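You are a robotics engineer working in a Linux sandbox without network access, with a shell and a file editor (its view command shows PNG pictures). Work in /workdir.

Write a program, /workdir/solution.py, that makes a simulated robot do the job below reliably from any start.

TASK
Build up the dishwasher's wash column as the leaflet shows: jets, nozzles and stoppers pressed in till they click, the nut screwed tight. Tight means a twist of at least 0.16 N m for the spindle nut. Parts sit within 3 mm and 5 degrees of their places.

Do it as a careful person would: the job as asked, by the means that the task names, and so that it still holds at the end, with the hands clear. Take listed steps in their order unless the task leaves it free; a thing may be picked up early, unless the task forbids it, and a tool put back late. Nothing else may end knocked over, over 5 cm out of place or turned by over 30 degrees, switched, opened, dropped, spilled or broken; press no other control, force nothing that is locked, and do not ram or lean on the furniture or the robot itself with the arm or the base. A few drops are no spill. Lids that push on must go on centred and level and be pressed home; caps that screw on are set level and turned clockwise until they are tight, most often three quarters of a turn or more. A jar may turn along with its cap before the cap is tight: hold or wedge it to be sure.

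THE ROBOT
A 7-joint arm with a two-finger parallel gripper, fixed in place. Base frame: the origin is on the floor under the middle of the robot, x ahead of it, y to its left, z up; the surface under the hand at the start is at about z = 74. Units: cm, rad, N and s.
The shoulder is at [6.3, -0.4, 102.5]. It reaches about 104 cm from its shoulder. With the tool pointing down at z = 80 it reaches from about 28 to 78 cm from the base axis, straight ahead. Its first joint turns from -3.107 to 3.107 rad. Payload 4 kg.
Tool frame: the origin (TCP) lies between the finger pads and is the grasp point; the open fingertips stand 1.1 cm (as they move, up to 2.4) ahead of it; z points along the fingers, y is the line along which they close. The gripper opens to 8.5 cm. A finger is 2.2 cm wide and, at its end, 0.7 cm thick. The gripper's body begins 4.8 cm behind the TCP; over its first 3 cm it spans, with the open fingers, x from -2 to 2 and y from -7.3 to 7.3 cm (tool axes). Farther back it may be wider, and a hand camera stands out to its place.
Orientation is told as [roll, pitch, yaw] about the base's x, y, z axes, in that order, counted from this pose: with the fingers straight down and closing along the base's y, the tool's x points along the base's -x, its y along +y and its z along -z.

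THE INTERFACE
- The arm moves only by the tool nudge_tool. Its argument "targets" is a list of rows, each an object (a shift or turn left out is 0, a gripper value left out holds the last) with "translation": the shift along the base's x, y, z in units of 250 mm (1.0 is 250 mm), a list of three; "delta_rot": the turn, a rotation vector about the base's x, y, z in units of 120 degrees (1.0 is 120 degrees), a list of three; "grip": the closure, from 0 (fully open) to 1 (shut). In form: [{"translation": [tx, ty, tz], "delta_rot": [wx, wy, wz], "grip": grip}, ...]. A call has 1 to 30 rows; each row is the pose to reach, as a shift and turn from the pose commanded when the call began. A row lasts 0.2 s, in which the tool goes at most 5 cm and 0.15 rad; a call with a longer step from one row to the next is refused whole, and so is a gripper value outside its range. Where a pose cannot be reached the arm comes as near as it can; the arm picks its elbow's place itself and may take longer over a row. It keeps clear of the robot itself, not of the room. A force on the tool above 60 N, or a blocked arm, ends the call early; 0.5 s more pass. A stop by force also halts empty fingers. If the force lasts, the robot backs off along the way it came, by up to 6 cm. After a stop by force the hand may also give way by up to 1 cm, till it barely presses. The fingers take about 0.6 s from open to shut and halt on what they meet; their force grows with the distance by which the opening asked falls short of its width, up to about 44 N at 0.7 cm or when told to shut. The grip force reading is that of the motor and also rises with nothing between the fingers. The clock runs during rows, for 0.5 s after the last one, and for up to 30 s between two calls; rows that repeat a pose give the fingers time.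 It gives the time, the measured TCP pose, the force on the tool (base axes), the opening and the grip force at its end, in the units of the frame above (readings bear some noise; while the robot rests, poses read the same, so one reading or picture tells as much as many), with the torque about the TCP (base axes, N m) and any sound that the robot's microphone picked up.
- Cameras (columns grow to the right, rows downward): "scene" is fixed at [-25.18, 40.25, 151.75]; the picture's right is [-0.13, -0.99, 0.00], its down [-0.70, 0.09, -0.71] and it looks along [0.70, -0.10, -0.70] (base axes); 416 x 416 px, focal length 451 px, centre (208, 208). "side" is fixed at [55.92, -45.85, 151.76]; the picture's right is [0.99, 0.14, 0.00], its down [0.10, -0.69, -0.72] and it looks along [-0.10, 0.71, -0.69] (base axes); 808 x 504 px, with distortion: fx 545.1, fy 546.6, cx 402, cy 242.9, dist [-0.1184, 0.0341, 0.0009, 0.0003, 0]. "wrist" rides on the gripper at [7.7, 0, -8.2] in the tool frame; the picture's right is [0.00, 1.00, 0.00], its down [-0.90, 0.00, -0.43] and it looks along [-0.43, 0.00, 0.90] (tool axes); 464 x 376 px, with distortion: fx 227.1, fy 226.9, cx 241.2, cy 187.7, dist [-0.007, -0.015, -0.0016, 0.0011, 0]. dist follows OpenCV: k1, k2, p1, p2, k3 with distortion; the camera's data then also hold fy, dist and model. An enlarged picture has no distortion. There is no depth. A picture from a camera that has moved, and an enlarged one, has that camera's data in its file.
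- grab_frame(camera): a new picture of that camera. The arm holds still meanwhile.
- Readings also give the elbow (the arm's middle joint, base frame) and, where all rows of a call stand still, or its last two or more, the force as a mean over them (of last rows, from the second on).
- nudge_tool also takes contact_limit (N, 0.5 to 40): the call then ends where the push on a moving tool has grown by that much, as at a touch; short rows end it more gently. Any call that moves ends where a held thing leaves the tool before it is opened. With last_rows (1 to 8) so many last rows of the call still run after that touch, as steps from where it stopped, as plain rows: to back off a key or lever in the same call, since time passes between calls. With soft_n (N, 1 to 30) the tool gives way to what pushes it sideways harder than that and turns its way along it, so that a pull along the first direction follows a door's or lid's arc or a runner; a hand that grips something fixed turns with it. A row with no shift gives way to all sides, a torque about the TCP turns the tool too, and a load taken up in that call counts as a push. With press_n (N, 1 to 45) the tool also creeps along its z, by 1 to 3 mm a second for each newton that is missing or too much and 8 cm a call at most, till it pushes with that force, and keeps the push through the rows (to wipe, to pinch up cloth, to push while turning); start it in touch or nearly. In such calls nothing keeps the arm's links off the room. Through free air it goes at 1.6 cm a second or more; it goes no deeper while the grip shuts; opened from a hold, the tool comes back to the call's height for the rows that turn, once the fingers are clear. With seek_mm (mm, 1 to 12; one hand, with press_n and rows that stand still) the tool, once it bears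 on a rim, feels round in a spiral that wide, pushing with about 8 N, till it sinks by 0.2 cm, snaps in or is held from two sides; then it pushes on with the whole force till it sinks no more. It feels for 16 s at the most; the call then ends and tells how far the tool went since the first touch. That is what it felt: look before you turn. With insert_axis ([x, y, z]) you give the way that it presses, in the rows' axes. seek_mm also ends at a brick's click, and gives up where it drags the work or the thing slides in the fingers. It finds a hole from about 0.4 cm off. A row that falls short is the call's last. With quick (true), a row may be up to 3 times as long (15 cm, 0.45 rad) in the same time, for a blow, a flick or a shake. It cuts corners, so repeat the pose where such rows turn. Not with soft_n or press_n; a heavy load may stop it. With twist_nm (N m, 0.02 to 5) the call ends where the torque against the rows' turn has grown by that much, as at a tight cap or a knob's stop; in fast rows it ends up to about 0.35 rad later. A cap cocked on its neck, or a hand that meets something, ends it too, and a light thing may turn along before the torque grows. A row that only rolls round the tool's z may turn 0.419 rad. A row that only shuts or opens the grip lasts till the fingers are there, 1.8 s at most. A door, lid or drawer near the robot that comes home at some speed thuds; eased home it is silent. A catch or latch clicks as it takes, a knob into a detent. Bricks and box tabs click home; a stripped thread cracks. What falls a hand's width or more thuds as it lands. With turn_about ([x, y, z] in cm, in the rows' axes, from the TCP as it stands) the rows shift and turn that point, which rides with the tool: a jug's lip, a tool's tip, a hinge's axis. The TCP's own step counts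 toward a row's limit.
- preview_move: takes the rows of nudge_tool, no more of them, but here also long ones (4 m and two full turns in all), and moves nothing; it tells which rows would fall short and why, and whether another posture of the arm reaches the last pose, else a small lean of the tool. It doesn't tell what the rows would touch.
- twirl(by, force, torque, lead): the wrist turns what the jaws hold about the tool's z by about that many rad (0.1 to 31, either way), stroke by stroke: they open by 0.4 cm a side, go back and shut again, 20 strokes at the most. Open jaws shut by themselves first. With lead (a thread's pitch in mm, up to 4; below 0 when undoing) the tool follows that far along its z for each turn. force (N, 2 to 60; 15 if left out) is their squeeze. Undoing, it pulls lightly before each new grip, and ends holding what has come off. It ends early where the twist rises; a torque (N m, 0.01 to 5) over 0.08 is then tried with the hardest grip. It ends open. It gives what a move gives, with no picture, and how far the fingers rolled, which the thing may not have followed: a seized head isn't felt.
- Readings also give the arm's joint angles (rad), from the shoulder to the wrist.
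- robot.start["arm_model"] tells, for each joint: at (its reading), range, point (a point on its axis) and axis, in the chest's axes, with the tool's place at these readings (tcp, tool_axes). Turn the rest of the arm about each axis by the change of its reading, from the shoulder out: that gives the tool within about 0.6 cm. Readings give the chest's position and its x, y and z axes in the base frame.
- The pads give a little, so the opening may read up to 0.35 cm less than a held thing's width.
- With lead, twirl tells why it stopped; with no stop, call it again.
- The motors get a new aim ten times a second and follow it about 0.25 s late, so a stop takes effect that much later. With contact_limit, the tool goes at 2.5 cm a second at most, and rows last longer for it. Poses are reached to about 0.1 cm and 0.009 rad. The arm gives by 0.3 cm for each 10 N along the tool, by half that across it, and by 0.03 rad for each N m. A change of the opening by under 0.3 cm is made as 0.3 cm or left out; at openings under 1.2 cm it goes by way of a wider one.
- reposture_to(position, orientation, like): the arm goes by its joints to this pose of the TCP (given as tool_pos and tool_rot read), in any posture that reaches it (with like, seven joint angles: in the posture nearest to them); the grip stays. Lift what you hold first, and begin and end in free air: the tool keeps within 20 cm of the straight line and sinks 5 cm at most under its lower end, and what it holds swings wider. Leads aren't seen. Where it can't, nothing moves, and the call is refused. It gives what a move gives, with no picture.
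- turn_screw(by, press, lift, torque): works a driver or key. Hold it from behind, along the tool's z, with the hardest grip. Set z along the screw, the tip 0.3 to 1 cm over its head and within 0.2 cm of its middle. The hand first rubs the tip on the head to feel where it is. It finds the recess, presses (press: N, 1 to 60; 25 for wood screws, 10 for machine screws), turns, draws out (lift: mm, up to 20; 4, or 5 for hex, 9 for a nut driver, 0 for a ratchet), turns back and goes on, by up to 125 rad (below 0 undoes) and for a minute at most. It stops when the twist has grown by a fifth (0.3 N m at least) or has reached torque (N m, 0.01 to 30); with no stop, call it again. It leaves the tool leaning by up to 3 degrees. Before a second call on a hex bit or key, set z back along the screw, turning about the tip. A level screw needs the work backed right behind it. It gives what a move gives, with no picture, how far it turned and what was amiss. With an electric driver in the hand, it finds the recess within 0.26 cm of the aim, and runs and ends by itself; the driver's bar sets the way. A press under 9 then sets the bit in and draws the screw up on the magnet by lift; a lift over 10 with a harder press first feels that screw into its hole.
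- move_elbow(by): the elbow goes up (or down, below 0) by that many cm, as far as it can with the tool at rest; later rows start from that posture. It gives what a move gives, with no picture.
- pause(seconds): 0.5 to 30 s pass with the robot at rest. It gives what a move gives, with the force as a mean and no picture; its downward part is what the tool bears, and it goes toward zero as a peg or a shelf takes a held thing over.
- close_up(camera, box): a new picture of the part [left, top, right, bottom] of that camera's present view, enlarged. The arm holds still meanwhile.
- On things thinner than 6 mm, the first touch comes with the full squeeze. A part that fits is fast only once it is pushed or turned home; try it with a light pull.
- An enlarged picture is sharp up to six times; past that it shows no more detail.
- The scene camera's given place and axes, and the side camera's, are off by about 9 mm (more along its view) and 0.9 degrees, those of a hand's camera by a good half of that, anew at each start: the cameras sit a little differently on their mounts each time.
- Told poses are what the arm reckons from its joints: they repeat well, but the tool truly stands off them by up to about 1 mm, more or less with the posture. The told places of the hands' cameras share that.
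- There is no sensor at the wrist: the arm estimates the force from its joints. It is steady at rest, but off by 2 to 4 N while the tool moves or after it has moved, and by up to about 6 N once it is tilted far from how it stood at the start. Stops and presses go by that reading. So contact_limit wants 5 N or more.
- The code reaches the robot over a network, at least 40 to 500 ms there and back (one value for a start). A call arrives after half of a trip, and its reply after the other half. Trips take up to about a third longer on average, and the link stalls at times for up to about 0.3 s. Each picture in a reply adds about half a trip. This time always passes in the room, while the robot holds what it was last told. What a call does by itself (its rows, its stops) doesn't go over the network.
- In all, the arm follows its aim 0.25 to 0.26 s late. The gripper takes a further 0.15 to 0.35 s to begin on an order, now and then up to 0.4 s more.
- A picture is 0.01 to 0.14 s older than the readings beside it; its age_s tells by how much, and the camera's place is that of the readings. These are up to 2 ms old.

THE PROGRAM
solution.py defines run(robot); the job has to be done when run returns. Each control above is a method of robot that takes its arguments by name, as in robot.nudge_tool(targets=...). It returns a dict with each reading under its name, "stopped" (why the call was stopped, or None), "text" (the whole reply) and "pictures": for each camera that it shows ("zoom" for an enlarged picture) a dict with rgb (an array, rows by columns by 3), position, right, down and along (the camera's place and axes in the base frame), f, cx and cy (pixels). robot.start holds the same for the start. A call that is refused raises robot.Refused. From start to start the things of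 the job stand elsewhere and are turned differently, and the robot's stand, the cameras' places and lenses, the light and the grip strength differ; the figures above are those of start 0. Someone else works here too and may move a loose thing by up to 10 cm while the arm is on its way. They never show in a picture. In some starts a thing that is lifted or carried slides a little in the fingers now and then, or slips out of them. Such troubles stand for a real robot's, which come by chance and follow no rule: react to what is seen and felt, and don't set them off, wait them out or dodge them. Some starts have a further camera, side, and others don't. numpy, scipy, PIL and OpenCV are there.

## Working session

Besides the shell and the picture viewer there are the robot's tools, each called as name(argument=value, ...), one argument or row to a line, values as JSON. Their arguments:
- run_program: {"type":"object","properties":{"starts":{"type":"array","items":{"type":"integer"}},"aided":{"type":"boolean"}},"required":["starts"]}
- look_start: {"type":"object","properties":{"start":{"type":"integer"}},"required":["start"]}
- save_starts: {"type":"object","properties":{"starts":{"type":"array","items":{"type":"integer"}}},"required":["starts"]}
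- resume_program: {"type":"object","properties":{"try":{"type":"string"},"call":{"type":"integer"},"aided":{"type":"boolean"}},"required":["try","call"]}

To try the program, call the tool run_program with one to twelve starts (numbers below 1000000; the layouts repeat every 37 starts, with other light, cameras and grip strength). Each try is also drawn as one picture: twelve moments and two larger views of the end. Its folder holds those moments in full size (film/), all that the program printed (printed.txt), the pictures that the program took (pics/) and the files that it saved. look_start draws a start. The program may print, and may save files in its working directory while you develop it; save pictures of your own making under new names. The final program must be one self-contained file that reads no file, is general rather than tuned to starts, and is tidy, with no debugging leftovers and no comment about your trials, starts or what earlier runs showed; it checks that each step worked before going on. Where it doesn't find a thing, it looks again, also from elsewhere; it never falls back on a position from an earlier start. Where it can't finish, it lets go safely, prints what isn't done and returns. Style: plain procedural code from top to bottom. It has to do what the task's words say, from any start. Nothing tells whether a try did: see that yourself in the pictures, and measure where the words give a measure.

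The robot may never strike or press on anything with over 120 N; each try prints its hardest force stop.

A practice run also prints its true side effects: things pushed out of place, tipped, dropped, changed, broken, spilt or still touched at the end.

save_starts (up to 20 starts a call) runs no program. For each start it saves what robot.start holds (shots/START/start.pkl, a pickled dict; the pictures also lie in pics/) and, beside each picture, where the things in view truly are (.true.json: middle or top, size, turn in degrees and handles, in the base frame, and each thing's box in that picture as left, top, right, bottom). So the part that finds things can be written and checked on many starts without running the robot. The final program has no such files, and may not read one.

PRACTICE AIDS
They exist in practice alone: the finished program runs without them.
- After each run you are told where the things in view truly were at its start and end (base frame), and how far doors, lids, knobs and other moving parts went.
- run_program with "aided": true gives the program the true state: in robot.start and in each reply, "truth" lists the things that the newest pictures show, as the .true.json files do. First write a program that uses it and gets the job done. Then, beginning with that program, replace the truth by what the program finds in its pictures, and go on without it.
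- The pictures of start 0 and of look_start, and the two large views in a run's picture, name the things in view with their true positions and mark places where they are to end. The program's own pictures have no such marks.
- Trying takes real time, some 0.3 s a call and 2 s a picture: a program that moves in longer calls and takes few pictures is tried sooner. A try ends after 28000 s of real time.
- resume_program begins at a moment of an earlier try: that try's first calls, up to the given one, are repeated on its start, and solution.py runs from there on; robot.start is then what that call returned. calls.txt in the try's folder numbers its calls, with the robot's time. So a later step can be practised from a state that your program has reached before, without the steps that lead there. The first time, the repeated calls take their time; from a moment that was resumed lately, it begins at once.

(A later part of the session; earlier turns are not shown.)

```bash
cd /workdir/dev; cat a_head.py b_geom.py d_hand.py g_room.py
```

```text
"""Builds up the dishwasher's wash column in the order of the leaflet.

Lengths are in cm, angles in rad, forces in N. A pose is a position and a rotation matrix. The
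hand's attitude is told by its heading (where the side with the camera points) and its lean about
the closing line (above 0 the camera is on the upper side).
"""
import cv2
import numpy as np
from scipy.optimize import least_squares
from scipy.spatial.transform import Rotation

UP = np.array([0.0, 0.0, 1.0])

# Turned parts as (radius, height) outlines. Height 0 is the face that a part is seated on.
PROFILE = {
    'jet': [(0, -0.8), (0.36, -0.8), (0.45, -0.68), (0.45, 0), (0.8, 0), (0.8, 1.1), (0.48, 1.4), (0.2, 1.4), (0, 1.4)],
    'nozzle': [(0, -0.8), (0.22, -0.8), (0.32, -0.68), (0.32, 0), (0.7, 0), (0.7, 1.1), (0.42, 1.4), (0.1, 1.4), (0, 1.4)],
    'stopper': [(0, -0.8), (0.48, -0.8), (0.6, -0.68), (0.6, 0), (1.0, 0), (1.0, 1.0), (0, 1.25)],
    'bung': [(0, -2.2), (0.88, -2.2), (1.0, -2.08), (1.0, 0), (1.3, 0), (1.3, 1.25), (1.15, 1.4), (0, 1.4)],
    'ring': [(0.65, 0), (1.6, 0), (1.6, 0.8), (0.65, 0.8)],
    'bush': [(0.65, 0), (1.2, 0), (1.2, 1.6), (0.65, 1.6)],
    'nut': [(0.62, 0), (1.6, 0), (1.6, 1.5), (0.62, 1.5)],
    'cup': [(0, 0), (2.15, 0), (2.15, 3.4), (1.95, 3.4), (1.95, 0.2), (0, 0.2)],
}
COLOURED, TWO_SIDED = ('jet', 'nozzle', 'stopper', 'bung'), ('ring', 'bush', 'nut')
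# The parts that are pressed in: their arm, and their holes' distances from its hub.
PLUGS = {'stopper': ('wash arm', [14.4]), 'jet': ('wash arm', [5.2, 10.0]), 'nozzle': ('rinse arm', [6.5, 13.0])}
# How a part is held: its radius there, the stretch of its height that the pads touch, the height that they
# should stay above, and how far over its seat it may be let go.
HOLD = {'jet': (0.8, 0, 1.1, 0.05, 0.4), 'nozzle': (0.7, 0, 1.1, 0.05, 0.4), 'stopper': (1.0, 0, 1.0, 0.05, 0.4),
        'bung': (1.3, 0, 1.25, -0.2, 1.0), 'cup': (2.15, 2.3, 3.4, 1.9, 0.9), 'ring': (1.6, 0, 0.8, -0.2, 3.2), 'bush': (1.2, 0, 1.6, 0, 2.5),
        'nut': (1.6, 0, 1.5, 0.2, 0.0), 'wash arm': (1.5, -1.6, 0, -1.6, 2.5), 'rinse arm': (1.15, -1.2, 0.4, -1.2, 2.5)}
# Spray arms, from the middle of the upper face. rock is how far they tilt freely on the spindle, give how much further
# for each N cm, and holes are (distance from the hub, radius).
ARM = {
    'wash arm': dict(length=32.0, width=3.0, depth=1.6, hub=(1.5, 1.0), rock=0.05, give=0.00006, holes=[(5.2, 0.52), (10.0, 0.52), (14.4, 0.67)]),
    'rinse arm': dict(length=29.0, width=2.2, depth=1.2, hub=(1.15, 0.8), rock=0.067, give=0.00016, holes=[(6.5, 0.38), (13.0, 0.38)]),
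}
# The column, from the middle of its block's upper face.
BLOCK = (20.0, 14.0, 3.0)
CUP_WELLS, CUP_WELL_RADIUS = [(6.2, 1.2), (-6.2, 1.2)], 2.275
BUNG_WELL, BUNG_WELL_RADIUS = (0.0, -4.7), 1.075
WELL_DEPTH, BOSS_HEIGHT, SPINDLE_HEIGHT = 2.2, 2.0, 11.35
THICKNESS = {'ring': 0.8, 'wash arm': 2.6, 'bush': 1.6, 'rinse arm': 2.0}

# The trays, from the middle of the floor: the rack's middle and length, its holes, and the side of the arm's two rests.
TRAY = {
    'wash tray': dict(rack=(0.0, 27.8), holes=[(-12.5, 0.5), (-7.5, 0.5), (-2.5, 0.5), (2.5, 0.5), (7.5, 0.65), (12.5, 0.65)], rests=7.0),
    'rinse tray': dict(rack=(-5.0, 17.8), holes=[(-12.5, 0.36), (-7.5, 0.36), (-2.5, 0.36), (2.5, 0.36)], rests=-7.0),
}
TRAY_SIZE, TRAY_FLOOR, RIM = (34.0, 22.0), 0.4, 0.4
# How many there are of each part, in the order in which they are looked for.
COUNT = {'wash arm': 1, 'rinse arm': 1, 'jet': 4, 'stopper': 2, 'bung': 1, 'ring': 2, 'bush': 1, 'nozzle': 4, 'cup': 2, 'nut': 1}

LEAFLET = ['bung', 'cup', 'cup', 'ring', 'wash arm'] + ['stopper'] * 2 + ['jet'] * 4 + ['bush', 'rinse arm'] + ['nozzle'] * 4 + ['ring', 'nut']
NUT_TWIST, NUT_PITCH = 0.35, 1.75

state = {}


class Setback(Exception):
    """A move went wrong, and the step has to be taken up anew."""


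class Unfinished(Exception):
    """The job cannot be carried on."""


# ---------------------------------------------------------------- geometry

def wrap(angle):
    return (angle + np.pi) % (2 * np.pi) - np.pi


def unit(vector):
    return vector / np.linalg.norm(vector, axis=-1, keepdims=True)


def flat(angle):
    return np.array([np.cos(angle), np.sin(angle), 0.0])


def bearing(vector):
    return np.arctan2(vector[1], vector[0])


def apart(first, second):
    """The distance between points as seen from above."""
    return np.linalg.norm(np.subtract(first, second)[..., :2], axis=-1)


def turned(vector):
    return Rotation.from_rotvec(vector).as_matrix()


def turn_between(first, second):
    return Rotation.from_matrix(second @ first.T).as_rotvec()


def frame_along(axis):
    """A rotation whose z is the given axis."""
    side = unit(np.cross([1, 0, 0] if abs(axis[2]) > 0.7 else UP, axis))
    return np.stack([side, np.cross(axis, side), axis], 1)


def circle(x, y, z, radius, count=32):
    """Edge samples, each a point and its tangent."""
    a = (np.arange(count) + 0.5) * 2 * np.pi / count
    return np.stack([x + radius * np.cos(a), y + radius * np.sin(a), z + 0 * a, -np.sin(a), np.cos(a), 0 * a], 1)


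def segment(start, end, spacing):
    start, run = np.array(start, float), np.subtract(end, start)
    count = max(2, int(np.linalg.norm(run) / spacing))
    return np.hstack([start + np.outer((np.arange(count) + 0.5) / count, run), np.tile(unit(run), (count, 1))])


def rectangle(length, width, z, spacing=0.5, x=0.0, y=0.0):
    corners = [(x + a * length / 2, y + b * width / 2, z) for a, b in ((-1, -1), (1, -1), (1, 1), (-1, 1))]
    return np.vstack([segment(corners[i - 1], corners[i], spacing) for i in range(4)])


def placed(edges, pos, rot):
    return np.hstack([edges[:, :3] @ rot.T + pos, edges[:, 3:] @ rot.T])


def inside_part(kind, points):
    """Which points, in a turned part's own frame, lie in its material."""
    if ('section', kind) not in state:
        section = np.zeros((400, 150), np.uint8)
        cv2.fillPoly(section, [np.int32(np.round(np.array(PROFILE[kind]) * 50 + [0, 150]))], 1)
        state['section', kind] = cv2.erode(section, np.ones((3, 3), np.uint8)) > 0
    r = np.clip(np.hypot(points[..., 0], points[..., 1]) * 50 + 0.5, 0, 149).astype(int)
    return state['section', kind][np.clip(points[..., 2] * 50 + 150.5, 0, 399).astype(int), r]


def outline(kind, eye):
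    """The edges of a thing that show from the point eye, both in the thing's own frame."""
    if kind == 'column':
        return np.vstack([rectangle(*BLOCK[:2], 0), circle(*BUNG_WELL, 0, BUNG_WELL_RADIUS, 24),
                          circle(0, 0, BOSS_HEIGHT, 1.7, 24), circle(0, 0, SPINDLE_HEIGHT, 0.5, 16)]
                         + [circle(x, y, 0, CUP_WELL_RADIUS, 40) for x, y in CUP_WELLS])
    if kind in TRAY:
        tray = TRAY[kind]
        return np.vstack([rectangle(tray['rack'][1], 2.4, 1.0, x=tray['rack'][0])] + [circle(x, 0, 1.0, r, 12) for x, r in tray['holes']]
                         + [rectangle(0.8, 4.4, 0.8, x=x, y=tray['rests']) for x in (-11, 11)])
    if kind in ARM:
        arm = ARM[kind]
        radius, height = arm['hub']
        rim = rectangle(arm['length'], arm['width'], 0, 0.3)
        return np.vstack([rim[np.abs(rim[:, 0]) > radius + 0.5], circle(0, 0, height, radius), circle(0, 0, height, 0.67, 20)]
                         + [circle(side * x, 0, 0, r, 20) for x, r in arm['holes'] for side in (-1, 1)])
    profile = PROFILE[kind]
    steep = eye[2] > 1.2 * np.hypot(eye[0], eye[1])
    edges = [circle(0, 0, z, r, int(16 + 20 * r)) for (r, z), (_, below) in zip(profile, np.roll(profile, 1, 0))
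             if r > 0 and (not 0 < z - below < 0.2 or z < 0 and steep)]
    for (r0, z0), (r1, z1) in zip(profile, profile[1:]):
        if z1 - z0 > 0.25:
            cosine = (r0 + (r1 - r0) * (eye[2] - z0) / (z1 - z0)) / max(np.hypot(eye[0], eye[1]), 1e-6)
            for side in (-1, 1) if abs(cosine) < 1 else ():
                way = flat(bearing(eye) + side * np.arccos(cosine))
                edges.append(segment(r0 * way + z0 * UP, r1 * way + z1 * UP, 0.1))
    edges = np.vstack(edges)
    sight = edges[:, None, :3] + np.geomspace(0.08, 5, 30)[:, None] * unit(eye - edges[:, :3])[:, None]
    return edges[~inside_part(kind, sight).any(1)]


# ---------------------------------------------------------------- the hand

SHOULDER = np.array([6.0, 0.0, 102.5])
UPPER_ARM, FOREARM, WRIST_TO_TOOL = 42.1, 31.4, 31.0
CAMERA = np.array([7.69, 0.0, -8.2])
FULL_WIDTH, PAD_HALF_WIDTH = 8.5, 1.1
FINGER_BOXES = 7


def tip_reach(width):
    """How far the fingertips stand ahead of the tool point at this opening."""
    return np.interp(width, [0, 1.7, 3.0, 4.3, 6.0, 7.3, 8.5], [2.4, 2.39, 2.32, 2.19, 1.88, 1.55, 1.1])


def hand_boxes(width, link_gap=-1.6):
    """The hand as boxes in the tool frame: pads, fingers, links and palm, then wrist, camera and plug."""
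    tip, half = tip_reach(width), width / 2
    boxes = []
    for x, inner, outer, back, front in ((1.1, half, half + 0.75, tip - 3.75, tip), (0.8, half + 0.7, half + 1.45, tip - 3.75, tip - 0.9),
                                         (1.95, max(half + link_gap, 0.1), 6.3 + half / 4, -7.8, tip - 3.6)):
        boxes += [([-x, inner, back], [x, outer, front]), ([-x, -outer, back], [x, -inner, front])]
    boxes += [([-2.0, -4.0, -8.0], [2.0, 4.0, -4.8]), ([-4.0, -4.0, -12.0], [4.0, 4.0, -7.8]), ([-4.7, -4.7, -36.0], [4.7, 4.7, -12.0]),
              ([4.0, -1.4, -11.2], [10.1, 1.4, -7.5]), ([4.0, -4.6, -16.0], [7.6, 4.6, -11.2]), ([-6.4, -1.6, -13.0], [-4.0, 1.6, -8.4])]
    return np.array(boxes)


def attitude(heading, lean=0.0):
    return turned((heading + np.pi) * UP) @ turned([0, lean, 0]) @ np.diag([-1.0, 1.0, -1.0])


def heading_of(rot):
    return bearing(rot[:, 1]) + np.pi / 2


def lean_of(rot):
    return np.arctan2(rot[:, 2] @ flat(heading_of(rot)), -rot[2, 2])


def azimuth(pos):
    return bearing(pos - SHOULDER)


def polar(radius, angle, z):
    return np.r_[SHOULDER[:2], z] + radius * flat(angle)


def posture(pos, rot):
    """The joint angles for a tool pose with the elbow up, or None beyond the arm's reach."""
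    wrist = pos - WRIST_TO_TOOL * rot[:, 2] - SHOULDER
    span = np.linalg.norm(wrist)
    if not UPPER_ARM - FOREARM < span < UPPER_ARM + FOREARM:
        return None
    elbow = np.arccos((span ** 2 - UPPER_ARM ** 2 - FOREARM ** 2) / (2 * UPPER_ARM * FOREARM))
    shoulder = np.arccos(wrist[2] / span) - np.arctan2(FOREARM * np.sin(elbow), UPPER_ARM + FOREARM * np.cos(elbow))
    turn = bearing(wrist)
    forearm = np.sin(shoulder + elbow) * flat(turn) + np.cos(shoulder + elbow) * UP
    level, hinge = flat(turn + np.pi / 2), unit(np.cross(forearm, rot[:, 2]) + 1e-9)
    return np.array([turn, shoulder, 0.0, elbow, np.arctan2(np.cross(hinge, level) @ forearm, hinge @ level),
                     np.arccos(forearm @ rot[:, 2]), np.arctan2(hinge @ rot[:, 0], -hinge @ rot[:, 1])])


def strain(pos, rot):
    """How near a pose takes the arm to its limits: 0 is easy, and from 1 on it is out of reach."""
    joints = posture(pos, rot)
    if joints is None:
        return 9.0
    elbow, twist, bend, roll = np.abs(joints[3:])
    return max(0, (0.8 - elbow) / 0.45, (elbow - 2.1) / 0.35, (twist - 1.6) / 0.6, (0.7 - bend) / 0.4, (bend - 1.6) / 0.35, (roll - 2.2) / 0.65)


def act(name, **arguments):
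    try:
        reply = getattr(state['robot'], name)(**arguments)
    except state['robot'].Refused as refusal:
        raise Setback(f'{name} was refused: {refusal}') from refusal
    take_readings(reply)
    return reply


def take_readings(reply):
    """Notes a reply. The tool's place is read with a small offset from where the hand's camera is told to be."""
    if 'tool_pos' in reply:
        state['pos'], state['width'] = reply['tool_pos'] + np.median(state['offsets'], 0), reply['width']
        state['rot'] = Rotation.from_euler('xyz', reply['tool_rot']).as_matrix() @ np.diag([-1.0, 1.0, -1.0])
        state['aim'], state['reply'] = (state['pos'], state['rot']), reply
    state['heard'] += str(reply.get('heard', ''))


def steps_between(start, end, step, twist):
    """Poses on the straight way from one pose to another, at most step cm and twist rad apart."""
    way, turn = end[0] - start[0], turn_between(start[1], end[1])
    count = int(max(np.linalg.norm(way) / step, np.linalg.norm(turn) / twist)) + 1
    return [(start[0] + share * way, turned(share * turn) @ start[1]) for share in np.arange(1, count + 1) / count]


def follow(path, width=None, **options):
    """Takes the tool through the poses of the path. Returns the last reply."""
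    while path:
        pos, rot = state['aim']
        path, rows = steps_between(state['aim'], path[0], 4.9, 0.147) + path[1:], []
        for to_pos, to_rot in path[:30]:
            turn = turn_between(rot, to_rot)
            if np.linalg.norm(turn) > 2.8:
                break
            rows.append({'translation': ((to_pos - pos) / 25).tolist(), 'delta_rot': (turn / np.radians(120)).tolist()})
            if width is not None:
                rows[-1]['grip'] = float(np.clip(1 - width / FULL_WIDTH, 0, 1))
        reply = act('nudge_tool', targets=rows, **options)
        (pos, rot), path = path[len(rows) - 1], path[len(rows):]
        miss, twist = np.linalg.norm(pos - state['pos']), np.linalg.norm(turn_between(rot, state['rot']))
        if reply['stopped'] or miss > 0.6 or twist > 0.2:
            break
        if miss < 0.13 and twist < 0.013:
            state['aim'] = (pos, rot)
    return reply


def move(pos, rot=None, width=None, step=4.0, **options):
    """Goes straight to a pose, in rows of up to step cm."""
    return follow(steps_between(state['aim'], (pos, state['aim'][1] if rot is None else rot), step, 0.125), width, **options)


def shift(offset, step=4.0, **options):
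    return move(state['aim'][0] + offset, None, step=step, **options)


def settle(pos, rot):
    """Goes to a pose and trims what the arm misses of it."""
    move(pos, rot)
    for _ in range(3):
        miss = pos - state['pos']
        if np.abs(miss).max() < 0.055 and np.linalg.norm(turn_between(rot, state['rot'])) < 0.011:
            break
        if np.abs(miss).max() < 0.1 and np.linalg.norm(turn_between(rot, state['aim'][1])) < 0.1:
            follow([(state['aim'][0] + np.clip(miss, -0.04, 0.04), rot)] * 3)
        else:
            move(pos, rot)
    return np.linalg.norm(pos - state['pos']) < 0.2


def set_width(width):
    return follow([state['aim']], width)


def picture_of(point, span):
    """An enlarged picture from the hand's camera, about span cm wide at the point."""
    lens = state['lens']
    view = corrected(dict(lens, told=(state['pos'] + state['rot'] @ CAMERA, state['rot'] @ lens['rot'])), state['camera error'])
    size = np.array(lens['size'], float)
    half = size / 2 * np.clip(span * lens['f'] / ((point - view['pos']) @ view['rot'][:, 2]) / size[0], 1 / 6, 0.95)
    middle = np.clip(project(view, point), half, size - half)
    picture = act('close_up', camera='wrist', box=np.r_[middle - half, middle + half].tolist())['pictures']['zoom']
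    pos, rot = told_pose(picture)
    state['rot'] = rot @ lens['rot'].T
    state['pos'] = pos - state['rot'] @ CAMERA
    state['offsets'].append(state['pos'] - state['reply']['tool_pos'])
    return corrected(dict(picture, told=(pos, rot), hand=(state['pos'], state['rot']), width=state['width'],
                          smooth=cv2.GaussianBlur(picture['rgb'].astype(np.float32), (0, 0), 1.0)), state['camera error'])


def note_lens(picture):
    """Notes how the camera is turned on the hand, and what it sees."""
    state['lens'] = dict(rot=state['rot'].T @ told_pose(picture)[1], f=picture['f'], cx=picture['cx'], cy=picture['cy'], size=picture['rgb'].shape[1::-1])


# ---------------------------------------------------------------- the room and the way through it

def window(centre, half, cell):
    """A square grid on the table."""
    return dict(corner=np.array(centre[:2], float) - half, cell=cell, size=(int(2 * half / cell),) * 2)


def cells_of(grid, points):
    return (np.asarray(points)[..., :2] - grid['corner']) / grid['cell']


def value_at(grid, values, points):
    x, y = np.moveaxis(np.clip(cells_of(grid, points) + 0.5, 0, grid['size'][0] - 1).astype(int), -1, 0)
    return values[y, x]


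def disc(grid, radius):
    return cv2.getStructuringElement(cv2.MORPH_ELLIPSE, (2 * round(radius / grid['cell']) + 1,) * 2)


def lattice(xs, ys, zs):
    return np.stack(np.meshgrid(xs, ys, zs), -1).reshape(-1, 3)


def slab(x, y, length, width, low, high):
    return lattice([x - length / 2, x + length / 2], [y - width / 2, y + width / 2], [low, high])


def frustum(first, second):
    return np.vstack([circle(0, 0, z, r, 24)[:, :3] for r, z in (first, second)])


def solids(kind):
    """A thing as convex solids, each given by its corners in the thing's own frame."""
    if kind == 'column':
        return [slab(0, 0, *BLOCK[:2], -BLOCK[2], 0), frustum((1.7, 0), (1.7, BOSS_HEIGHT))]
    if kind == 'spindle':
        return [frustum((0.6, 0), (0.6, SPINDLE_HEIGHT))]
    if kind in TRAY:
        tray, (length, width) = TRAY[kind], TRAY_SIZE
        return ([slab(0, 0, length, width, 0, 0), slab(tray['rack'][0], 0, tray['rack'][1], 2.4, 0, 1.0)]
                + [piece for side in (-1, 1) for piece in (slab(side * (length - RIM) / 2, 0, RIM, width, 0, 0.6),
                                                           slab(0, side * (width - RIM) / 2, length, RIM, 0, 0.6),
                                                           slab(side * 11, tray['rests'], 0.8, 4.4, 0, 0.8))])
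    if kind in ARM:
        arm = ARM[kind]
        return ([slab(share * arm['length'], 0, arm['length'] / 16, arm['width'], -arm['depth'], 0) for share in np.arange(-7.5, 8) / 16]
                + [frustum((arm['hub'][0], 0), arm['hub'])])
    return [frustum(*pair) for pair in zip(PROFILE[kind], PROFILE[kind][1:])]


def solids_of(thing):
    if ('solids', thing['kind']) not in state:
        state['solids', thing['kind']] = solids(thing['kind'])
    return [corners @ thing['rot'].T + thing['pos'] for corners in state['solids', thing['kind']]]


def height_map(grid, things):
    """The height of the table, of these things and of what else stands on it, over a grid."""
    heights = np.full(grid['size'], state['table'], np.float32)
    for corners in sorted((corners for thing in things for corners in solids_of(thing)), key=lambda corners: corners[:, 2].max()):
        cv2.fillConvexPoly(heights, cv2.convexHull(np.int32(cells_of(grid, corners) * 16)), corners[:, 2].max(), shift=4)
    room = state['room']
    onto = np.c_[np.eye(2) * grid['cell'] / room['cell'], cells_of(room, grid['corner'])]
    return np.maximum(heights, cv2.warpAffine(state['clutter'], onto, grid['size'], flags=cv2.INTER_NEAREST | cv2.WARP_INVERSE_MAP))


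def others(*left_out):
    return [thing for thing in state['things'] if not any(thing is other for other in left_out)]


def room_map(things, margin):
    return cv2.dilate(height_map(state['room'], things), disc(state['room'], margin))


def headroom(grid, heights, points):
    """How far a set of points may sink before it touches the height map."""
    return (points[..., 2] - value_at(grid, heights, points)).min(-1)


def underside(width, lean):
    """Points on the faces of the hand that look down at this lean: those of the fingers, and those of the rest."""
    key = ('underside', round(width, 1), lean > 0)
    if key not in state:
        faces = []
        for index, box in enumerate(hand_boxes(key[1])):
            x, y, z = (np.linspace(low, high, int((high - low) / (0.25 if index < 4 else 1.0)) + 2) for low, high in box.T)
            faces.append(np.vstack([lattice(x, y, z[-1]), lattice(x[0 if lean > 0 else -1], y, z)]))
        state[key] = np.vstack(faces[:4]), np.vstack(faces[4:])
    return state[key]


def swings(start, end):
    """Ways round the robot's base from one pose to another, with the hand leaning early, evenly, late or not in between."""
    first, last = (np.array([apart(pos, SHOULDER), azimuth(pos), pos[2], wrap(heading_of(rot) - azimuth(pos)), lean_of(rot)])
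                   for pos, rot in (start, end))
    roll = state['reply']['joint angles'][6]
    first[3] = roll + wrap(first[3] - roll)
    turned_first, turned_last = np.r_[first[:4], last[4]], np.r_[last[:4], first[4]]
    upright = [np.r_[min(key[0], 62), key[1:4], 0] for key in (first, last)]
    for keys in ([first, last], [first, turned_last, last], [first, turned_first, last], [first, *upright, last]):
        path = [start]
        for a, b in zip(keys, keys[1:]):
            run = b - a
            count = int(max(np.linalg.norm(run[:3] * [1, max(a[0], b[0]), 1]) / 3, np.hypot(run[1] + run[3], run[4]) / 0.13)) + 1
            for key in a + np.outer(np.arange(1, count + 1) / count, run):
                path.append((polar(*key[:3]), attitude(key[1] + key[3], key[4])))
        yield path


def arched(path, heights, width):
    """The path, raised so that the hand and what it holds pass over the height map."""
    load = np.vstack(solids_of(state['held'])) if state['held'] else np.zeros((0, 3))
    z = np.array([pos[2] + max(0, 1.5 - headroom(state['room'], heights, np.vstack([*underside(width, lean_of(rot)), load]) @ rot.T + pos))
                  for pos, rot in path])
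    for _ in range(len(z) ** 2):
        z[1:-1] = np.maximum(z[1:-1], (z[:-2] + z[2:]) / 2)
    return [(np.r_[pos[:2], height], rot) for (pos, rot), height in zip(path, z)]


def way_to(pos, rot, width):
    """The easiest path to a pose over all that stands in the way, and its strain."""
    heights = np.maximum(room_map(state['things'], 2.0), state['table'] + 4)
    best = (None, np.inf)
    for path in swings(state['aim'], (pos, rot)):
        path = arched(path, heights, width)
        worst = max(strain(*pose) for pose in path)
        if worst < best[1]:
            best = (path, worst)
        if worst < max(0.8, strain(pos, rot), strain(*state['aim'])) + 0.1:
            break
    return best


def expect(reply):
    if reply['stopped']:
        raise Setback(reply['stopped'])


def travel(pos, rot, width=None):
    """Goes to a pose: straight up as far as is needed, over all that stands in the way, and straight down."""
    path, _ = way_to(pos, rot, max(state['width'], width or 0))
    if path[0][0][2] > state['aim'][0][2] + 0.3:
        expect(move(path[0][0]))
    steps = []
    for (a, _), (b, to_rot) in zip(path, path[1:]):
        count = int(np.linalg.norm(b - a) / 4.5) + 1
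        steps += [(a + (b - a) * (index + 1) / count, to_rot) for index in range(count)]
    expect(follow(steps, width))
    if np.linalg.norm(path[-1][0] - state['pos']) > 1.0 or np.linalg.norm(turn_between(rot, state['rot'])) > 0.1:
        state['fell short'] = True
        raise Setback('the arm fell short')
    if abs(state['reply']['joint angles'][2]) > 0.45:
        act('move_elbow', by=10)
    if np.linalg.norm(pos - state['pos']) > 0.2:
        expect(move(pos, rot))
```

```bash
cd /workdir/dev; cat k_work.py m_run.py
```

```text
# ---------------------------------------------------------------- looking after things

def screened_by(things, pos, rot):
    """A test for fit: which points of a thing at this pose lie under or behind these small parts."""
    def hidden(view, points):
        rays, found = unit(points @ rot.T + pos - view['pos']), np.zeros(len(points), bool)
        for thing in things:
            found |= np.linalg.norm(np.cross(rays, centre_of(thing) - view['pos']), axis=1) < HOLD[thing['kind']][0] + 0.45
        return found

    return hidden


def carried():
    """The held part in the base frame."""
    held = state['held']
    return dict(held, pos=state['pos'] + state['rot'] @ held['pos'], rot=state['rot'] @ held['rot'])


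def refit_arm(arm, view, yaws):
    """A mounted arm's pose as a view shows it, tried from these yaws, and the share of its outline that is seen."""
    plugs, trials = riders(arm) + ([carried()] if state['held'] else []), []
    for yaw in yaws:
        rot = turned(yaw * UP)
        trials.append(fit([view], arm['kind'], arm['pos'], rot, [0.06, 0.06, 0.03, 0.004, 0.004, 0.1], (8, 5, 3, 2, 2), hidden=screened_by(plugs, arm['pos'], rot)))
    return max(trials, key=lambda trial: trial[2])


def sight_arm(arm):
    """Looks at a mounted arm from above and notes how it is turned."""
    now, view = bearing(arm['rot'][:, 0]), look_at(arm['pos'], 22)
    edges = outline(arm['kind'], None)
    yaws = now + np.radians(np.arange(-90, 90, 0.5))
    scores = [best_shift(view, placed(edges, arm['pos'], turned(yaw * UP)), 2)[1] for yaw in yaws]
    _, rot, share = refit_arm(arm, view, yaws[np.argsort(scores)[-3:]])
    if share < 0.3:
        raise Setback(f'the {arm["kind"]} is not seen on the spindle')
    turn_arm_model(arm, bearing(rot[:, 0]))


def swing(arm, yaw):
    """Turns a mounted arm to a yaw, with one of its ends between the fingers."""
    sight_arm(arm)
    path, width = swing_path(arm, yaw), ARM[arm['kind']]['width']
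    if not path:
        raise Setback(f'the {arm["kind"]} cannot be turned')
    pos, rot = path[0]
    travel(pos + 4 * UP, rot, width + 1.6)
    expect(move(pos, step=0.5, contact_limit=8))
    set_width(width + 0.15)
    expect(follow(path[1:]))
    settle(*path[-1])
    set_width(width + 1.6)
    shift(4 * UP)
    turn_arm_model(arm, yaw)
    sight_arm(arm)


def turn_to(arm, yaw):
    """The least turn that lays an arm along this yaw."""
    return wrap(2 * (yaw - bearing(arm['rot'][:, 0]))) / 2


def align_arms():
    """Turns the mounted arms to lie along and across the base. Returns whether they do."""
    arms = mounted('wash arm') + mounted('rinse arm')
    for _ in range(12):
        for arm in arms:
            sight_arm(arm)
        crooked = [arm for arm in arms if abs(turn_to(arm, proper_yaw(arm['kind']))) > 0.011]
        if not crooked:
            return True
        arm, other = crooked[0], arms[crooked[0] is arms[0]]
        turn = turn_to(arm, proper_yaw(arm['kind']))
        aside = turn_to(other, bearing(arm['rot'][:, 0]) + np.clip(turn / 2, -0.4, 0.4) + np.pi / 2)
        options = [(arm, turn), (arm, turn - np.copysign(np.pi, turn))] + [(other, aside)] * int(abs(aside) > 0.1) + [(arm, turn / 2), (arm, turn / 4)]
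        for which, angle in options:
            if swing_path(which, bearing(which['rot'][:, 0]) + angle):
                swing(which, bearing(which['rot'][:, 0]) + angle)
                break
    return False


def lose(part):
    """Notes that a part is no longer where it was thought to be."""
    state['things'] = others(part)
    state['last seen'].append((part['kind'], centre_of(part)))


def search(kind):
    """Looks for missing parts: round the places where they were last seen and, if none is at hand, all over the table."""
    while state['last seen']:
        lost, place = state['last seen'].pop()
        count, place = missing(lost), np.r_[place[:2], min(place[2], state['table'] + 1) if apart(place, state['column']['pos']) > 12 else place[2]]
        for span in (14, 30):
            view = look_at(place, span) if missing(lost) == count else None
            for fallen in (False, True):
                if view and missing(lost) == count:
                    find_in([view], lost, fallen, tries=2)
        found = examine(lost, place, 0.0, []) if missing(lost) == count and lost not in ARM else None
        state['things'] += [found] if found else []
    for radius, spread in ((58, 1.04), (44, 1.3), (52, 1.43)):
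        if not loose(kind):
            views = survey(azimuth(state['column']['pos']), spread, radius)
            for fallen in (False, True):
                find_in(views, kind, fallen, tries=4)
    if not loose(kind):
        raise Unfinished(f'no {kind} is to be found')


# ---------------------------------------------------------------- taking and laying down

def at_height(part, height, view):
    """The part, slid along the view's line of sight till its centre is at this height. One picture tells distance poorly."""
    sight = centre_of(part) - view['pos']
    return dict(part, pos=part['pos'] + sight * (height - centre_of(part)[2]) / sight[2])


def refit_loose(part, reach):
    """A part as a picture from here shows it near its known place, or None if it doesn't lie there like that."""
    kind, view = part['kind'], picture_of(centre_of(part), 18 if part['kind'] in ARM else 8)
    offset = match(view, kind, part['pos'], part['rot'], reach)[0]
    pos, rot, share = fit([view], kind, part['pos'], part['rot'], [reach, reach, 0.2, 0.01, 0.01, 0.1], (7, 5, 3, 2, 2), shifts=[offset])
    return at_height(dict(part, pos=pos, rot=rot), centre_of(part)[2], view) if share > 0.45 else None


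def sight_held():
    """The held part as a picture shows it in the base frame, the share of its outline that is seen, and the picture."""
    part = carried()
    kind, view = part['kind'], picture_of(centre_of(part), 12 if part['kind'] in ARM else 3.5 + 1.5 * HOLD[part['kind']][0])
    part = dict(part, pos=state['pos'] + state['rot'] @ (state['as seen'] or state['held'])['pos'], rot=carried()['rot'])
    trials = [fit([view], kind, part['pos'], part['rot'], [0.3, 0.05, 0.3, 0.002, 0.1, 0.002], (7, 5, 3, 2, 2), state['rot'], shifts)
              for shifts in (None, [match(view, kind, part['pos'], part['rot'], 1.2)[0]])]
    pos, rot, share = trials[int(trials[1][2] > trials[0][2] + 0.05)]
    return dict(part, pos=pos, rot=rot), share, view


def in_fingers(part):
    return in_hand(part, state['pos'], state['rot'], part['width'])


def touch_down(grip, pos):
    """Lowers the open fingers till they touch the ground. Returns by how much that is higher than was thought."""
    ground = pos[2] + grip['floor'] - grip['pos'][2] + (tip_reach(grip['opening']) - tip_reach(grip['held']['width'])) * abs(grip['rot'][2, 2])
    expect(move(np.r_[pos[:2], ground + 0.4], step=0.5, contact_limit=8))
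    touched = shift(-0.75 * UP, step=0.08, contact_limit=5)['stopped']
    if state['pos'][2] > ground + 0.28:
        raise Setback('a finger met something')
    return state['pos'][2] - ground if touched else 0.0


def take(grip):
    """Picks a part up. It is looked at once more from just above, and again when the fingers have shut."""
    part, rot, width = grip['part'], grip['rot'], grip['held']['width']
    part.update(tried=part.get('tried', []) + [rot], parked=part.get('parked') and not part.get('tried'))
    travel(grip['pos'] + 3.5 * UP, rot, grip['opening'])
    seen = refit_loose(part, 1.0)
    if not seen:
        lose(part)
        raise Setback(f'the {part["kind"]} is not where it was')
    moved, turn = centre_of(seen) - centre_of(part), turn_between(part['rot'], seen['rot'])[2]
    part.update(seen)
    if np.linalg.norm(moved) > 0.4 or abs(turn) > 0.1:
        part['tried'].pop()
        raise Setback(f'the {part["kind"]} has moved')
    pos = centre_of(part) + turned(turn * UP) @ (grip['pos'] + moved - centre_of(part))
    rot = turned(turn * UP) @ rot
    settle(pos + 3 * UP, rot)
    if grip['pos'][2] - grip['floor'] < 0.12:
        rise = touch_down(grip, pos) * UP
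        pos, part['pos'] = pos + rise, part['pos'] + rise
    else:
        expect(move(pos, step=0.5, contact_limit=8))
    settle(pos, rot)
    set_width(0)
    if not (width - 0.45 if grip['for_seat'] else 0.5 * width) < state['width'] < width + 0.4:
        set_width(grip['opening'])
        lose(part)
        raise Setback(f'the fingers missed the {part["kind"]}')
    state['things'], state['held'] = others(part), in_hand(part, state['pos'], state['rot'], state['width'] + 0.1)
    if grip['for_seat']:
        seen, _, view = sight_held()
        state['held'], state['as seen'] = in_fingers(at_height(seen, centre_of(part)[2], view)), in_fingers(seen)
    expect(shift(3 * UP, step=1.5))


def check_width():
    if state['width'] < state['held']['width'] - 0.5:
        raise Setback(f'the {state["held"]["kind"]} has left the fingers')


def check_hold():
    """Makes sure by a picture that the held part sits in the fingers as before; if it does not, notes how it sits now."""
    seen, share, _ = sight_held()
    now, before = in_fingers(seen), state['as seen']
    slide, sight = centre_of(now) - centre_of(before), unit(centre_of(before) - CAMERA)
    if np.linalg.norm(slide - 0.7 * (slide @ sight) * sight) > 0.1 or abs(upright_lean(now) - upright_lean(before)) > 0.08:
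        state['held'] = dict(now, pos=now['pos'] + centre_of(state['held']) - centre_of(before))
        state['as seen'] = now if share > 0.3 else None
        raise Setback(f'the {now["kind"]} has slid in the fingers')


def let_go(rise=3.5):
    """Opens the fingers a little and lifts them. Returns the part as it was let go."""
    part = carried()
    set_width(part['width'] + 0.9)
    state['held'] = state['as seen'] = None
    shift(rise * UP, step=2)
    return dict(kind=part['kind'], pos=part['pos'], rot=part['rot'])


def park():
    """Lays the held part down on a clear place, and looks at how it has come to rest."""
    way = parking(state['held'], parking_places(), room_map(state['things'], 0.8))
    if not way:
        raise Unfinished(f'there is no place to lay the {state["held"]["kind"]} down')
    travel(way['pos'] + 2 * UP, way['rot'])
    shift(-2.5 * UP, step=0.2, contact_limit=5)
    shift(0.1 * UP)
    part = let_go()
    found = examine(part['kind'], centre_of(part), bearing(part['rot'][:, 0]), [])
    if found:
        state['things'].append(dict(found, parked=True))
    else:
        lose(part)


# ---------------------------------------------------------------- mounting

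def mouth(seat):
    """How far over its seat a part begins to go in."""
    kind = seat['kind']
    if on_spindle(kind):
        return state['column']['pos'][2] + SPINDLE_HEIGHT - seat['pos'][2] + (ARM[kind]['depth'] if kind in ARM else 0)
    return -PROFILE[kind][0][1] if kind in PLUGS else WELL_DEPTH


def sight_hole(seat):
    """Where a hole of a mounted arm is, seen in a picture from here, so that the errors of hand and camera drop out."""
    arm = seat['mounted']
    turns = np.array([0, -0.15, 0.15, -0.3, 0.3, -0.5, 0.5, -0.75, 0.75, -1.0, 1.0]) / abs(seat['spot'][0])
    pos, rot, share = refit_arm(arm, picture_of(seat['pos'], 13), bearing(arm['rot'][:, 0]) + turns)
    if share < 0.6:
        sight_arm(arm)
        raise Setback(f'the {arm["kind"]} has turned')
    turn_arm_model(arm, bearing(rot[:, 0]))
    seat['pos'] = arm['pos'] + arm['rot'] @ seat['spot']
    return pos + rot @ seat['spot']


def feel_in(way):
    """Lowers the held part into its well or onto the spindle, and feels round where it meets a rim or the spindle's shoulder.

    Returns the hand's position with the part on its seat, or None if it has not gone in.
    """
    seat, rot, kind = way['seat'], way['rot'], way['seat']['kind']
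    over = seat['pos'] - rot @ state['held']['pos'] + (mouth(seat) + 1.5) * UP
    enough = mouth(seat) - 0.18 if kind == 'nut' else min(way['short'] + 1.5, mouth(seat) - 0.8)
    travel(over, rot)
    for ahead, aside in ((0, 0), (0, 0), (0.35, 0), (-0.35, 0), (0, 0.35), (0, -0.35)):
        check_hold()
        pos = seat['pos'] - rot @ state['held']['pos'] + ahead * flat(heading_of(rot)) + aside * rot[:, 1]
        settle(pos + (mouth(seat) + 0.5) * UP, rot)
        if not shift(-min(1.5, mouth(seat)) * UP, step=0.2, contact_limit=7)['stopped']:
            move(pos + (way['short'] or -0.6) * UP, step=0.5, contact_limit=7)
        for spiral in (3, 2):
            if state['pos'][2] > pos[2] + enough:
                act('nudge_tool', targets=[{}] * 2, press_n=8, seek_mm=spiral, insert_axis=[0, 0, -1])
        check_width()
        if state['pos'][2] < pos[2] + max(enough, mouth(seat) - 0.8):
            return pos
        move(np.r_[state['pos'][:2], over[2]], rot)
    return None


def bear_on(seat, offsets):
    """Moves the hand by these offsets while it pushes on an arm. Returns how high it would stand if the arm did not give."""
    pos, rot = state['aim']
    expect(follow([(pos + offset, rot) for offset in offsets]))
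    state['aim'] = pos + offsets[-1], rot
    return state['pos'][2] + ARM[seat['mounted']['kind']]['give'] * seat['spot'][0] ** 2 * state['reply']['force'][2]


def slide_in(way):
    """Sets the held plug down short of its hole, and draws it along the arm till it drops in.

    The push keeps the arm from spinning away. Returns the hand's position with the plug on its seat, or None.
    """
    seat, rot = way['seat'], way['rot']
    over = seat['pos'] - rot @ state['held']['pos'] + (mouth(seat) + 1.5) * UP
    travel(over, rot)
    for aside in (0, 0, 0.15, -0.15, 0.3, -0.3):
        check_hold()
        pos = sight_hole(seat) - rot @ state['held']['pos']
        outward = unit(seat['mounted']['rot'] @ seat['spot'])
        start = pos - 0.5 * outward + aside * np.cross(UP, outward)
        settle(start + (mouth(seat) + 0.5) * UP, rot)
        if move(start + (mouth(seat) - sag(seat) - 0.7) * UP, step=0.2, contact_limit=6)['stopped']:
            before, past = bear_on(seat, [-0.12 * UP, -0.25 * UP]), (pos - state['pos']) @ outward
            draw = [(past + 0.45) * share * outward for share in np.arange(1, 8) / 7]
            after = bear_on(seat, draw + [(past + back) * outward - depth * UP for back, depth in ((0.45, 0.1), (0.4, 0.2), (0.25, 0.25), (0.1, 0.25))])
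            check_width()
            if 'snap' in state['heard'] or after < before - 0.15:
                return pos
        shift(1.5 * UP, step=0.3)
        move(np.r_[state['pos'][:2], over[2]], rot)
    return None


def press():
    """Pushes straight down, harder and harder, till a plug clicks home. Returns whether it did."""
    pos, rot = state['aim']
    for depth in np.arange(0.8, 3.7, 0.35):
        if 'snap' in state['heard'] or state['reply']['force'][2] > 36 or move(pos - depth * UP, rot, step=0.2)['stopped']:
            break
        state['aim'] = pos - depth * UP, rot
    return 'snap' in state['heard']


def sits(seat, reach=0.3, slant=0.09):
    """Whether a picture from here, or else one from above, shows a part upright on this seat."""
    def sunk(_, points):
        return seat['pos'][2] + points[:, 2] < state['column']['pos'][2]

    kind = seat['kind']
    for look in (picture_of, look_at):
        view = look(centre_of(seat), 20 if kind in ARM else 8)
        for shifts in (None, [match(view, kind, seat['pos'], seat['rot'], 0.4)[0]]) if view else []:
            pos, rot, share = fit([view], kind, seat['pos'], seat['rot'], [0.08, 0.08, 0.3, 0.05, 0.05, 0.05], (9, 7, 5, 3, 2), shifts=shifts, hidden=sunk)
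            if share > 0.35 and np.linalg.norm(pos - seat['pos']) < reach and rot[2, 2] > np.cos(slant):
                return True
    return False


def press_with_fingertips(plug):
    """Presses a plug home that was left standing in its hole."""
    arm, height = plug['mounted'], max(z for _, z in PROFILE[plug['kind']]) + tip_reach(0)
    sight_arm(arm)
    rot = min((attitude(bearing(arm['rot'][:, 0]) + turn) for turn in np.pi / 2 * np.arange(4)), key=lambda rot: effort(plug['pos'] + height * UP, rot))
    travel(plug['pos'] + (height + 2) * UP, rot, 0)
    top = sight_hole(plug) + height * UP
    if not sits(plug, 0.7, 0.3):
        lose(plug)
        return
    travel(top + UP, rot, 0)
    settle(top + UP, rot)
    shift(-2.7 * UP, step=0.2, contact_limit=7)
    plug['standing'] = not press()
    move(top + 0.3 * UP, rot, step=0.3)
    shift(3 * UP)


def tighten(seat):
    """Screws the nut down till the twist has risen twice running. The hand starts with the nut between its fingers."""
    level, rises = state['held']['pos'][2], 0
    state['held'] = state['as seen'] = None
    for _ in range(14):
        stopped = act('twirl', by=2 * np.pi, force=25, torque=NUT_TWIST, lead=NUT_PITCH)['stopped']
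        rises = rises + 1 if stopped and 'torque' in stopped else 0
        if rises == 2:
            break
        settle(np.r_[seat['pos'][:2], max(state['pos'][2], seat['pos'][2] + level)], attitude(heading_of(state['rot'])))
    set_width(5)
    shift(4 * UP)
    return rises == 2 and sits(seat)


def put_on_seat(way):
    """Mounts the held part, and notes it as mounted once that is checked."""
    seat, kind = way['seat'], way['seat']['kind']
    state['heard'] = ''
    pos = slide_in(way) if kind in PLUGS else feel_in(way)
    if pos is None:
        park()
        return
    if kind == 'nut':
        done = tighten(seat)
    elif kind in PLUGS:
        seat['standing'], done = not press(), True
        move(pos + way['short'] * UP, way['rot'], step=0.25)
        let_go()
    else:
        shift(0.1 * UP)
        let_go()
        done = sits(seat)
    if done:
        state['things'].append(seat)
    else:
        lose(seat)
    if done and kind in ARM:
        sight_arm(seat)


def regain():
    """After a setback: notes whether the part is still held, and lifts the hand clear."""
    if state['held'] and state['width'] < state['held']['width'] - 0.5:
        lose(carried())
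        state['held'] = state['as seen'] = None
    shift(3 * UP, step=1.5)
    if state.pop('fell short', False):
        straighten_arm()


def fetch(kind):
    """Takes a part of this kind, or first swings an arm out of the way of that."""
    search(kind)
    grip, arm, yaw = plan(kind)
    if not grip:
        raise Unfinished(f'the {kind} lies where the hand cannot take it')
    if arm:
        swing(arm, yaw)
    else:
        take(grip)


def mount(kind):
    """Finds a part of this kind, and keeps at it till it is mounted."""
    count, setbacks = len(mounted(kind)), 0
    for _ in range(30):
        standing = [plug for plug in mounted(kind) if plug.get('standing')]
        try:
            if standing:
                press_with_fingertips(standing[0])
            elif len(mounted(kind)) > count:
                return
            elif not state['held']:
                setbacks = 0
                fetch(kind)
            elif state['as seen'] and setbacks < 3 and (way := seating(state['held'], seat_maps(kind))):
                put_on_seat(way)
            else:
                park()
        except Setback:
            setbacks += 1
            regain()
    raise Unfinished(f'the {kind} could not be mounted')


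# ---------------------------------------------------------------- the job

def get_bearings():
    """Finds the column, calibrates the hand's camera on it, and finds the trays and the parts."""
    scene = act('grab_frame', camera='scene')['pictures']['scene']
    middle = scene['position'] + scene['along'] * (state['table'] - scene['position'][2]) / scene['along'][2]
    note_lens(act('grab_frame', camera='wrist')['pictures']['wrist'])
    if abs(state['reply']['joint angles'][2]) > 0.3:
        straighten_arm()
    move(np.r_[state['pos'][:2], max(state['pos'][2], state['table'] + 36)])
    edges = outline('column', None)
    for radius in (58, 48, 53):
        views = survey(azimuth(middle), 1.04, radius)
        finds = spot(views, window(middle, 44, 0.4), edges[edges[:, 2] == 0], state['table'] + BLOCK[2], np.radians(np.arange(0, 360, 4)), 0.35, 5)
        column = finds and dict(kind='column', pos=finds[0][1], rot=turned(finds[0][2] * UP))
        if column:
            trios = [stereo_views(azimuth(column['pos']) + turn) for turn in (-0.6, 0, 0.6)]
            if calibrate(column, views):
                break
    else:
        raise Unfinished('the base is not to be found')
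    state.update(column=column, things=[column, dict(column, kind='spindle')])
    views = [corrected(view, state['camera error']) for view in views]
    points = np.vstack([stereo_points([corrected(view, state['camera error']) for view in trio]) for trio in trios])
    for kind in TRAY:
        tray = find_tray(views, kind)
        state['things'] += [tray] if tray else []
    map_clutter(points)
    for kind in COUNT:
        find_in(views, kind)
        map_clutter(points)


def persist(step):
    """Does a step, and takes it up anew after a setback."""
    for _ in range(3):
        try:
            return step()
        except Setback as setback:
            trouble = setback
            regain()
    raise Unfinished(str(trouble))


def build():
    persist(get_bearings)
    for kind in LEAFLET:
        mount(kind)
    if not persist(align_arms):
        raise Unfinished('the arms are not in line with the base')


def withdraw():
    """Lays down what the hand holds, and lifts it clear."""
    if state['held']:
        try:
            persist(park)
        except Unfinished:
            shift(-30 * UP, step=0.4, contact_limit=7)
            let_go()
    move(np.r_[state['pos'][:2], max(state['pos'][2], state['table'] + 25)], contact_limit=15)


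def prepare(robot):
    state.update({'robot': robot, 'offsets': [np.zeros(3)], 'camera error': np.zeros(6), 'heard': '', 'table': 74.0,
                  'room': window(SHOULDER, 110, 0.4), 'things': [], 'last seen': [], 'held': None, 'as seen': None})
    state['clutter'] = np.full(state['room']['size'], state['table'] + 20, np.float32)
    take_readings(robot.start)


def run(robot):
    prepare(robot)
    try:
        build()
        print('The wash column is built up.')
    except (Unfinished, Setback) as trouble:
        left = {kind: COUNT[kind] - sum(not part.get('standing') for part in mounted(kind)) for kind in LEAFLET}
        print(f'Not done: {trouble}. Still to be mounted:', ', '.join(f'{count} x {kind}' for kind, count in left.items() if count) or 'nothing')
    withdraw()
```

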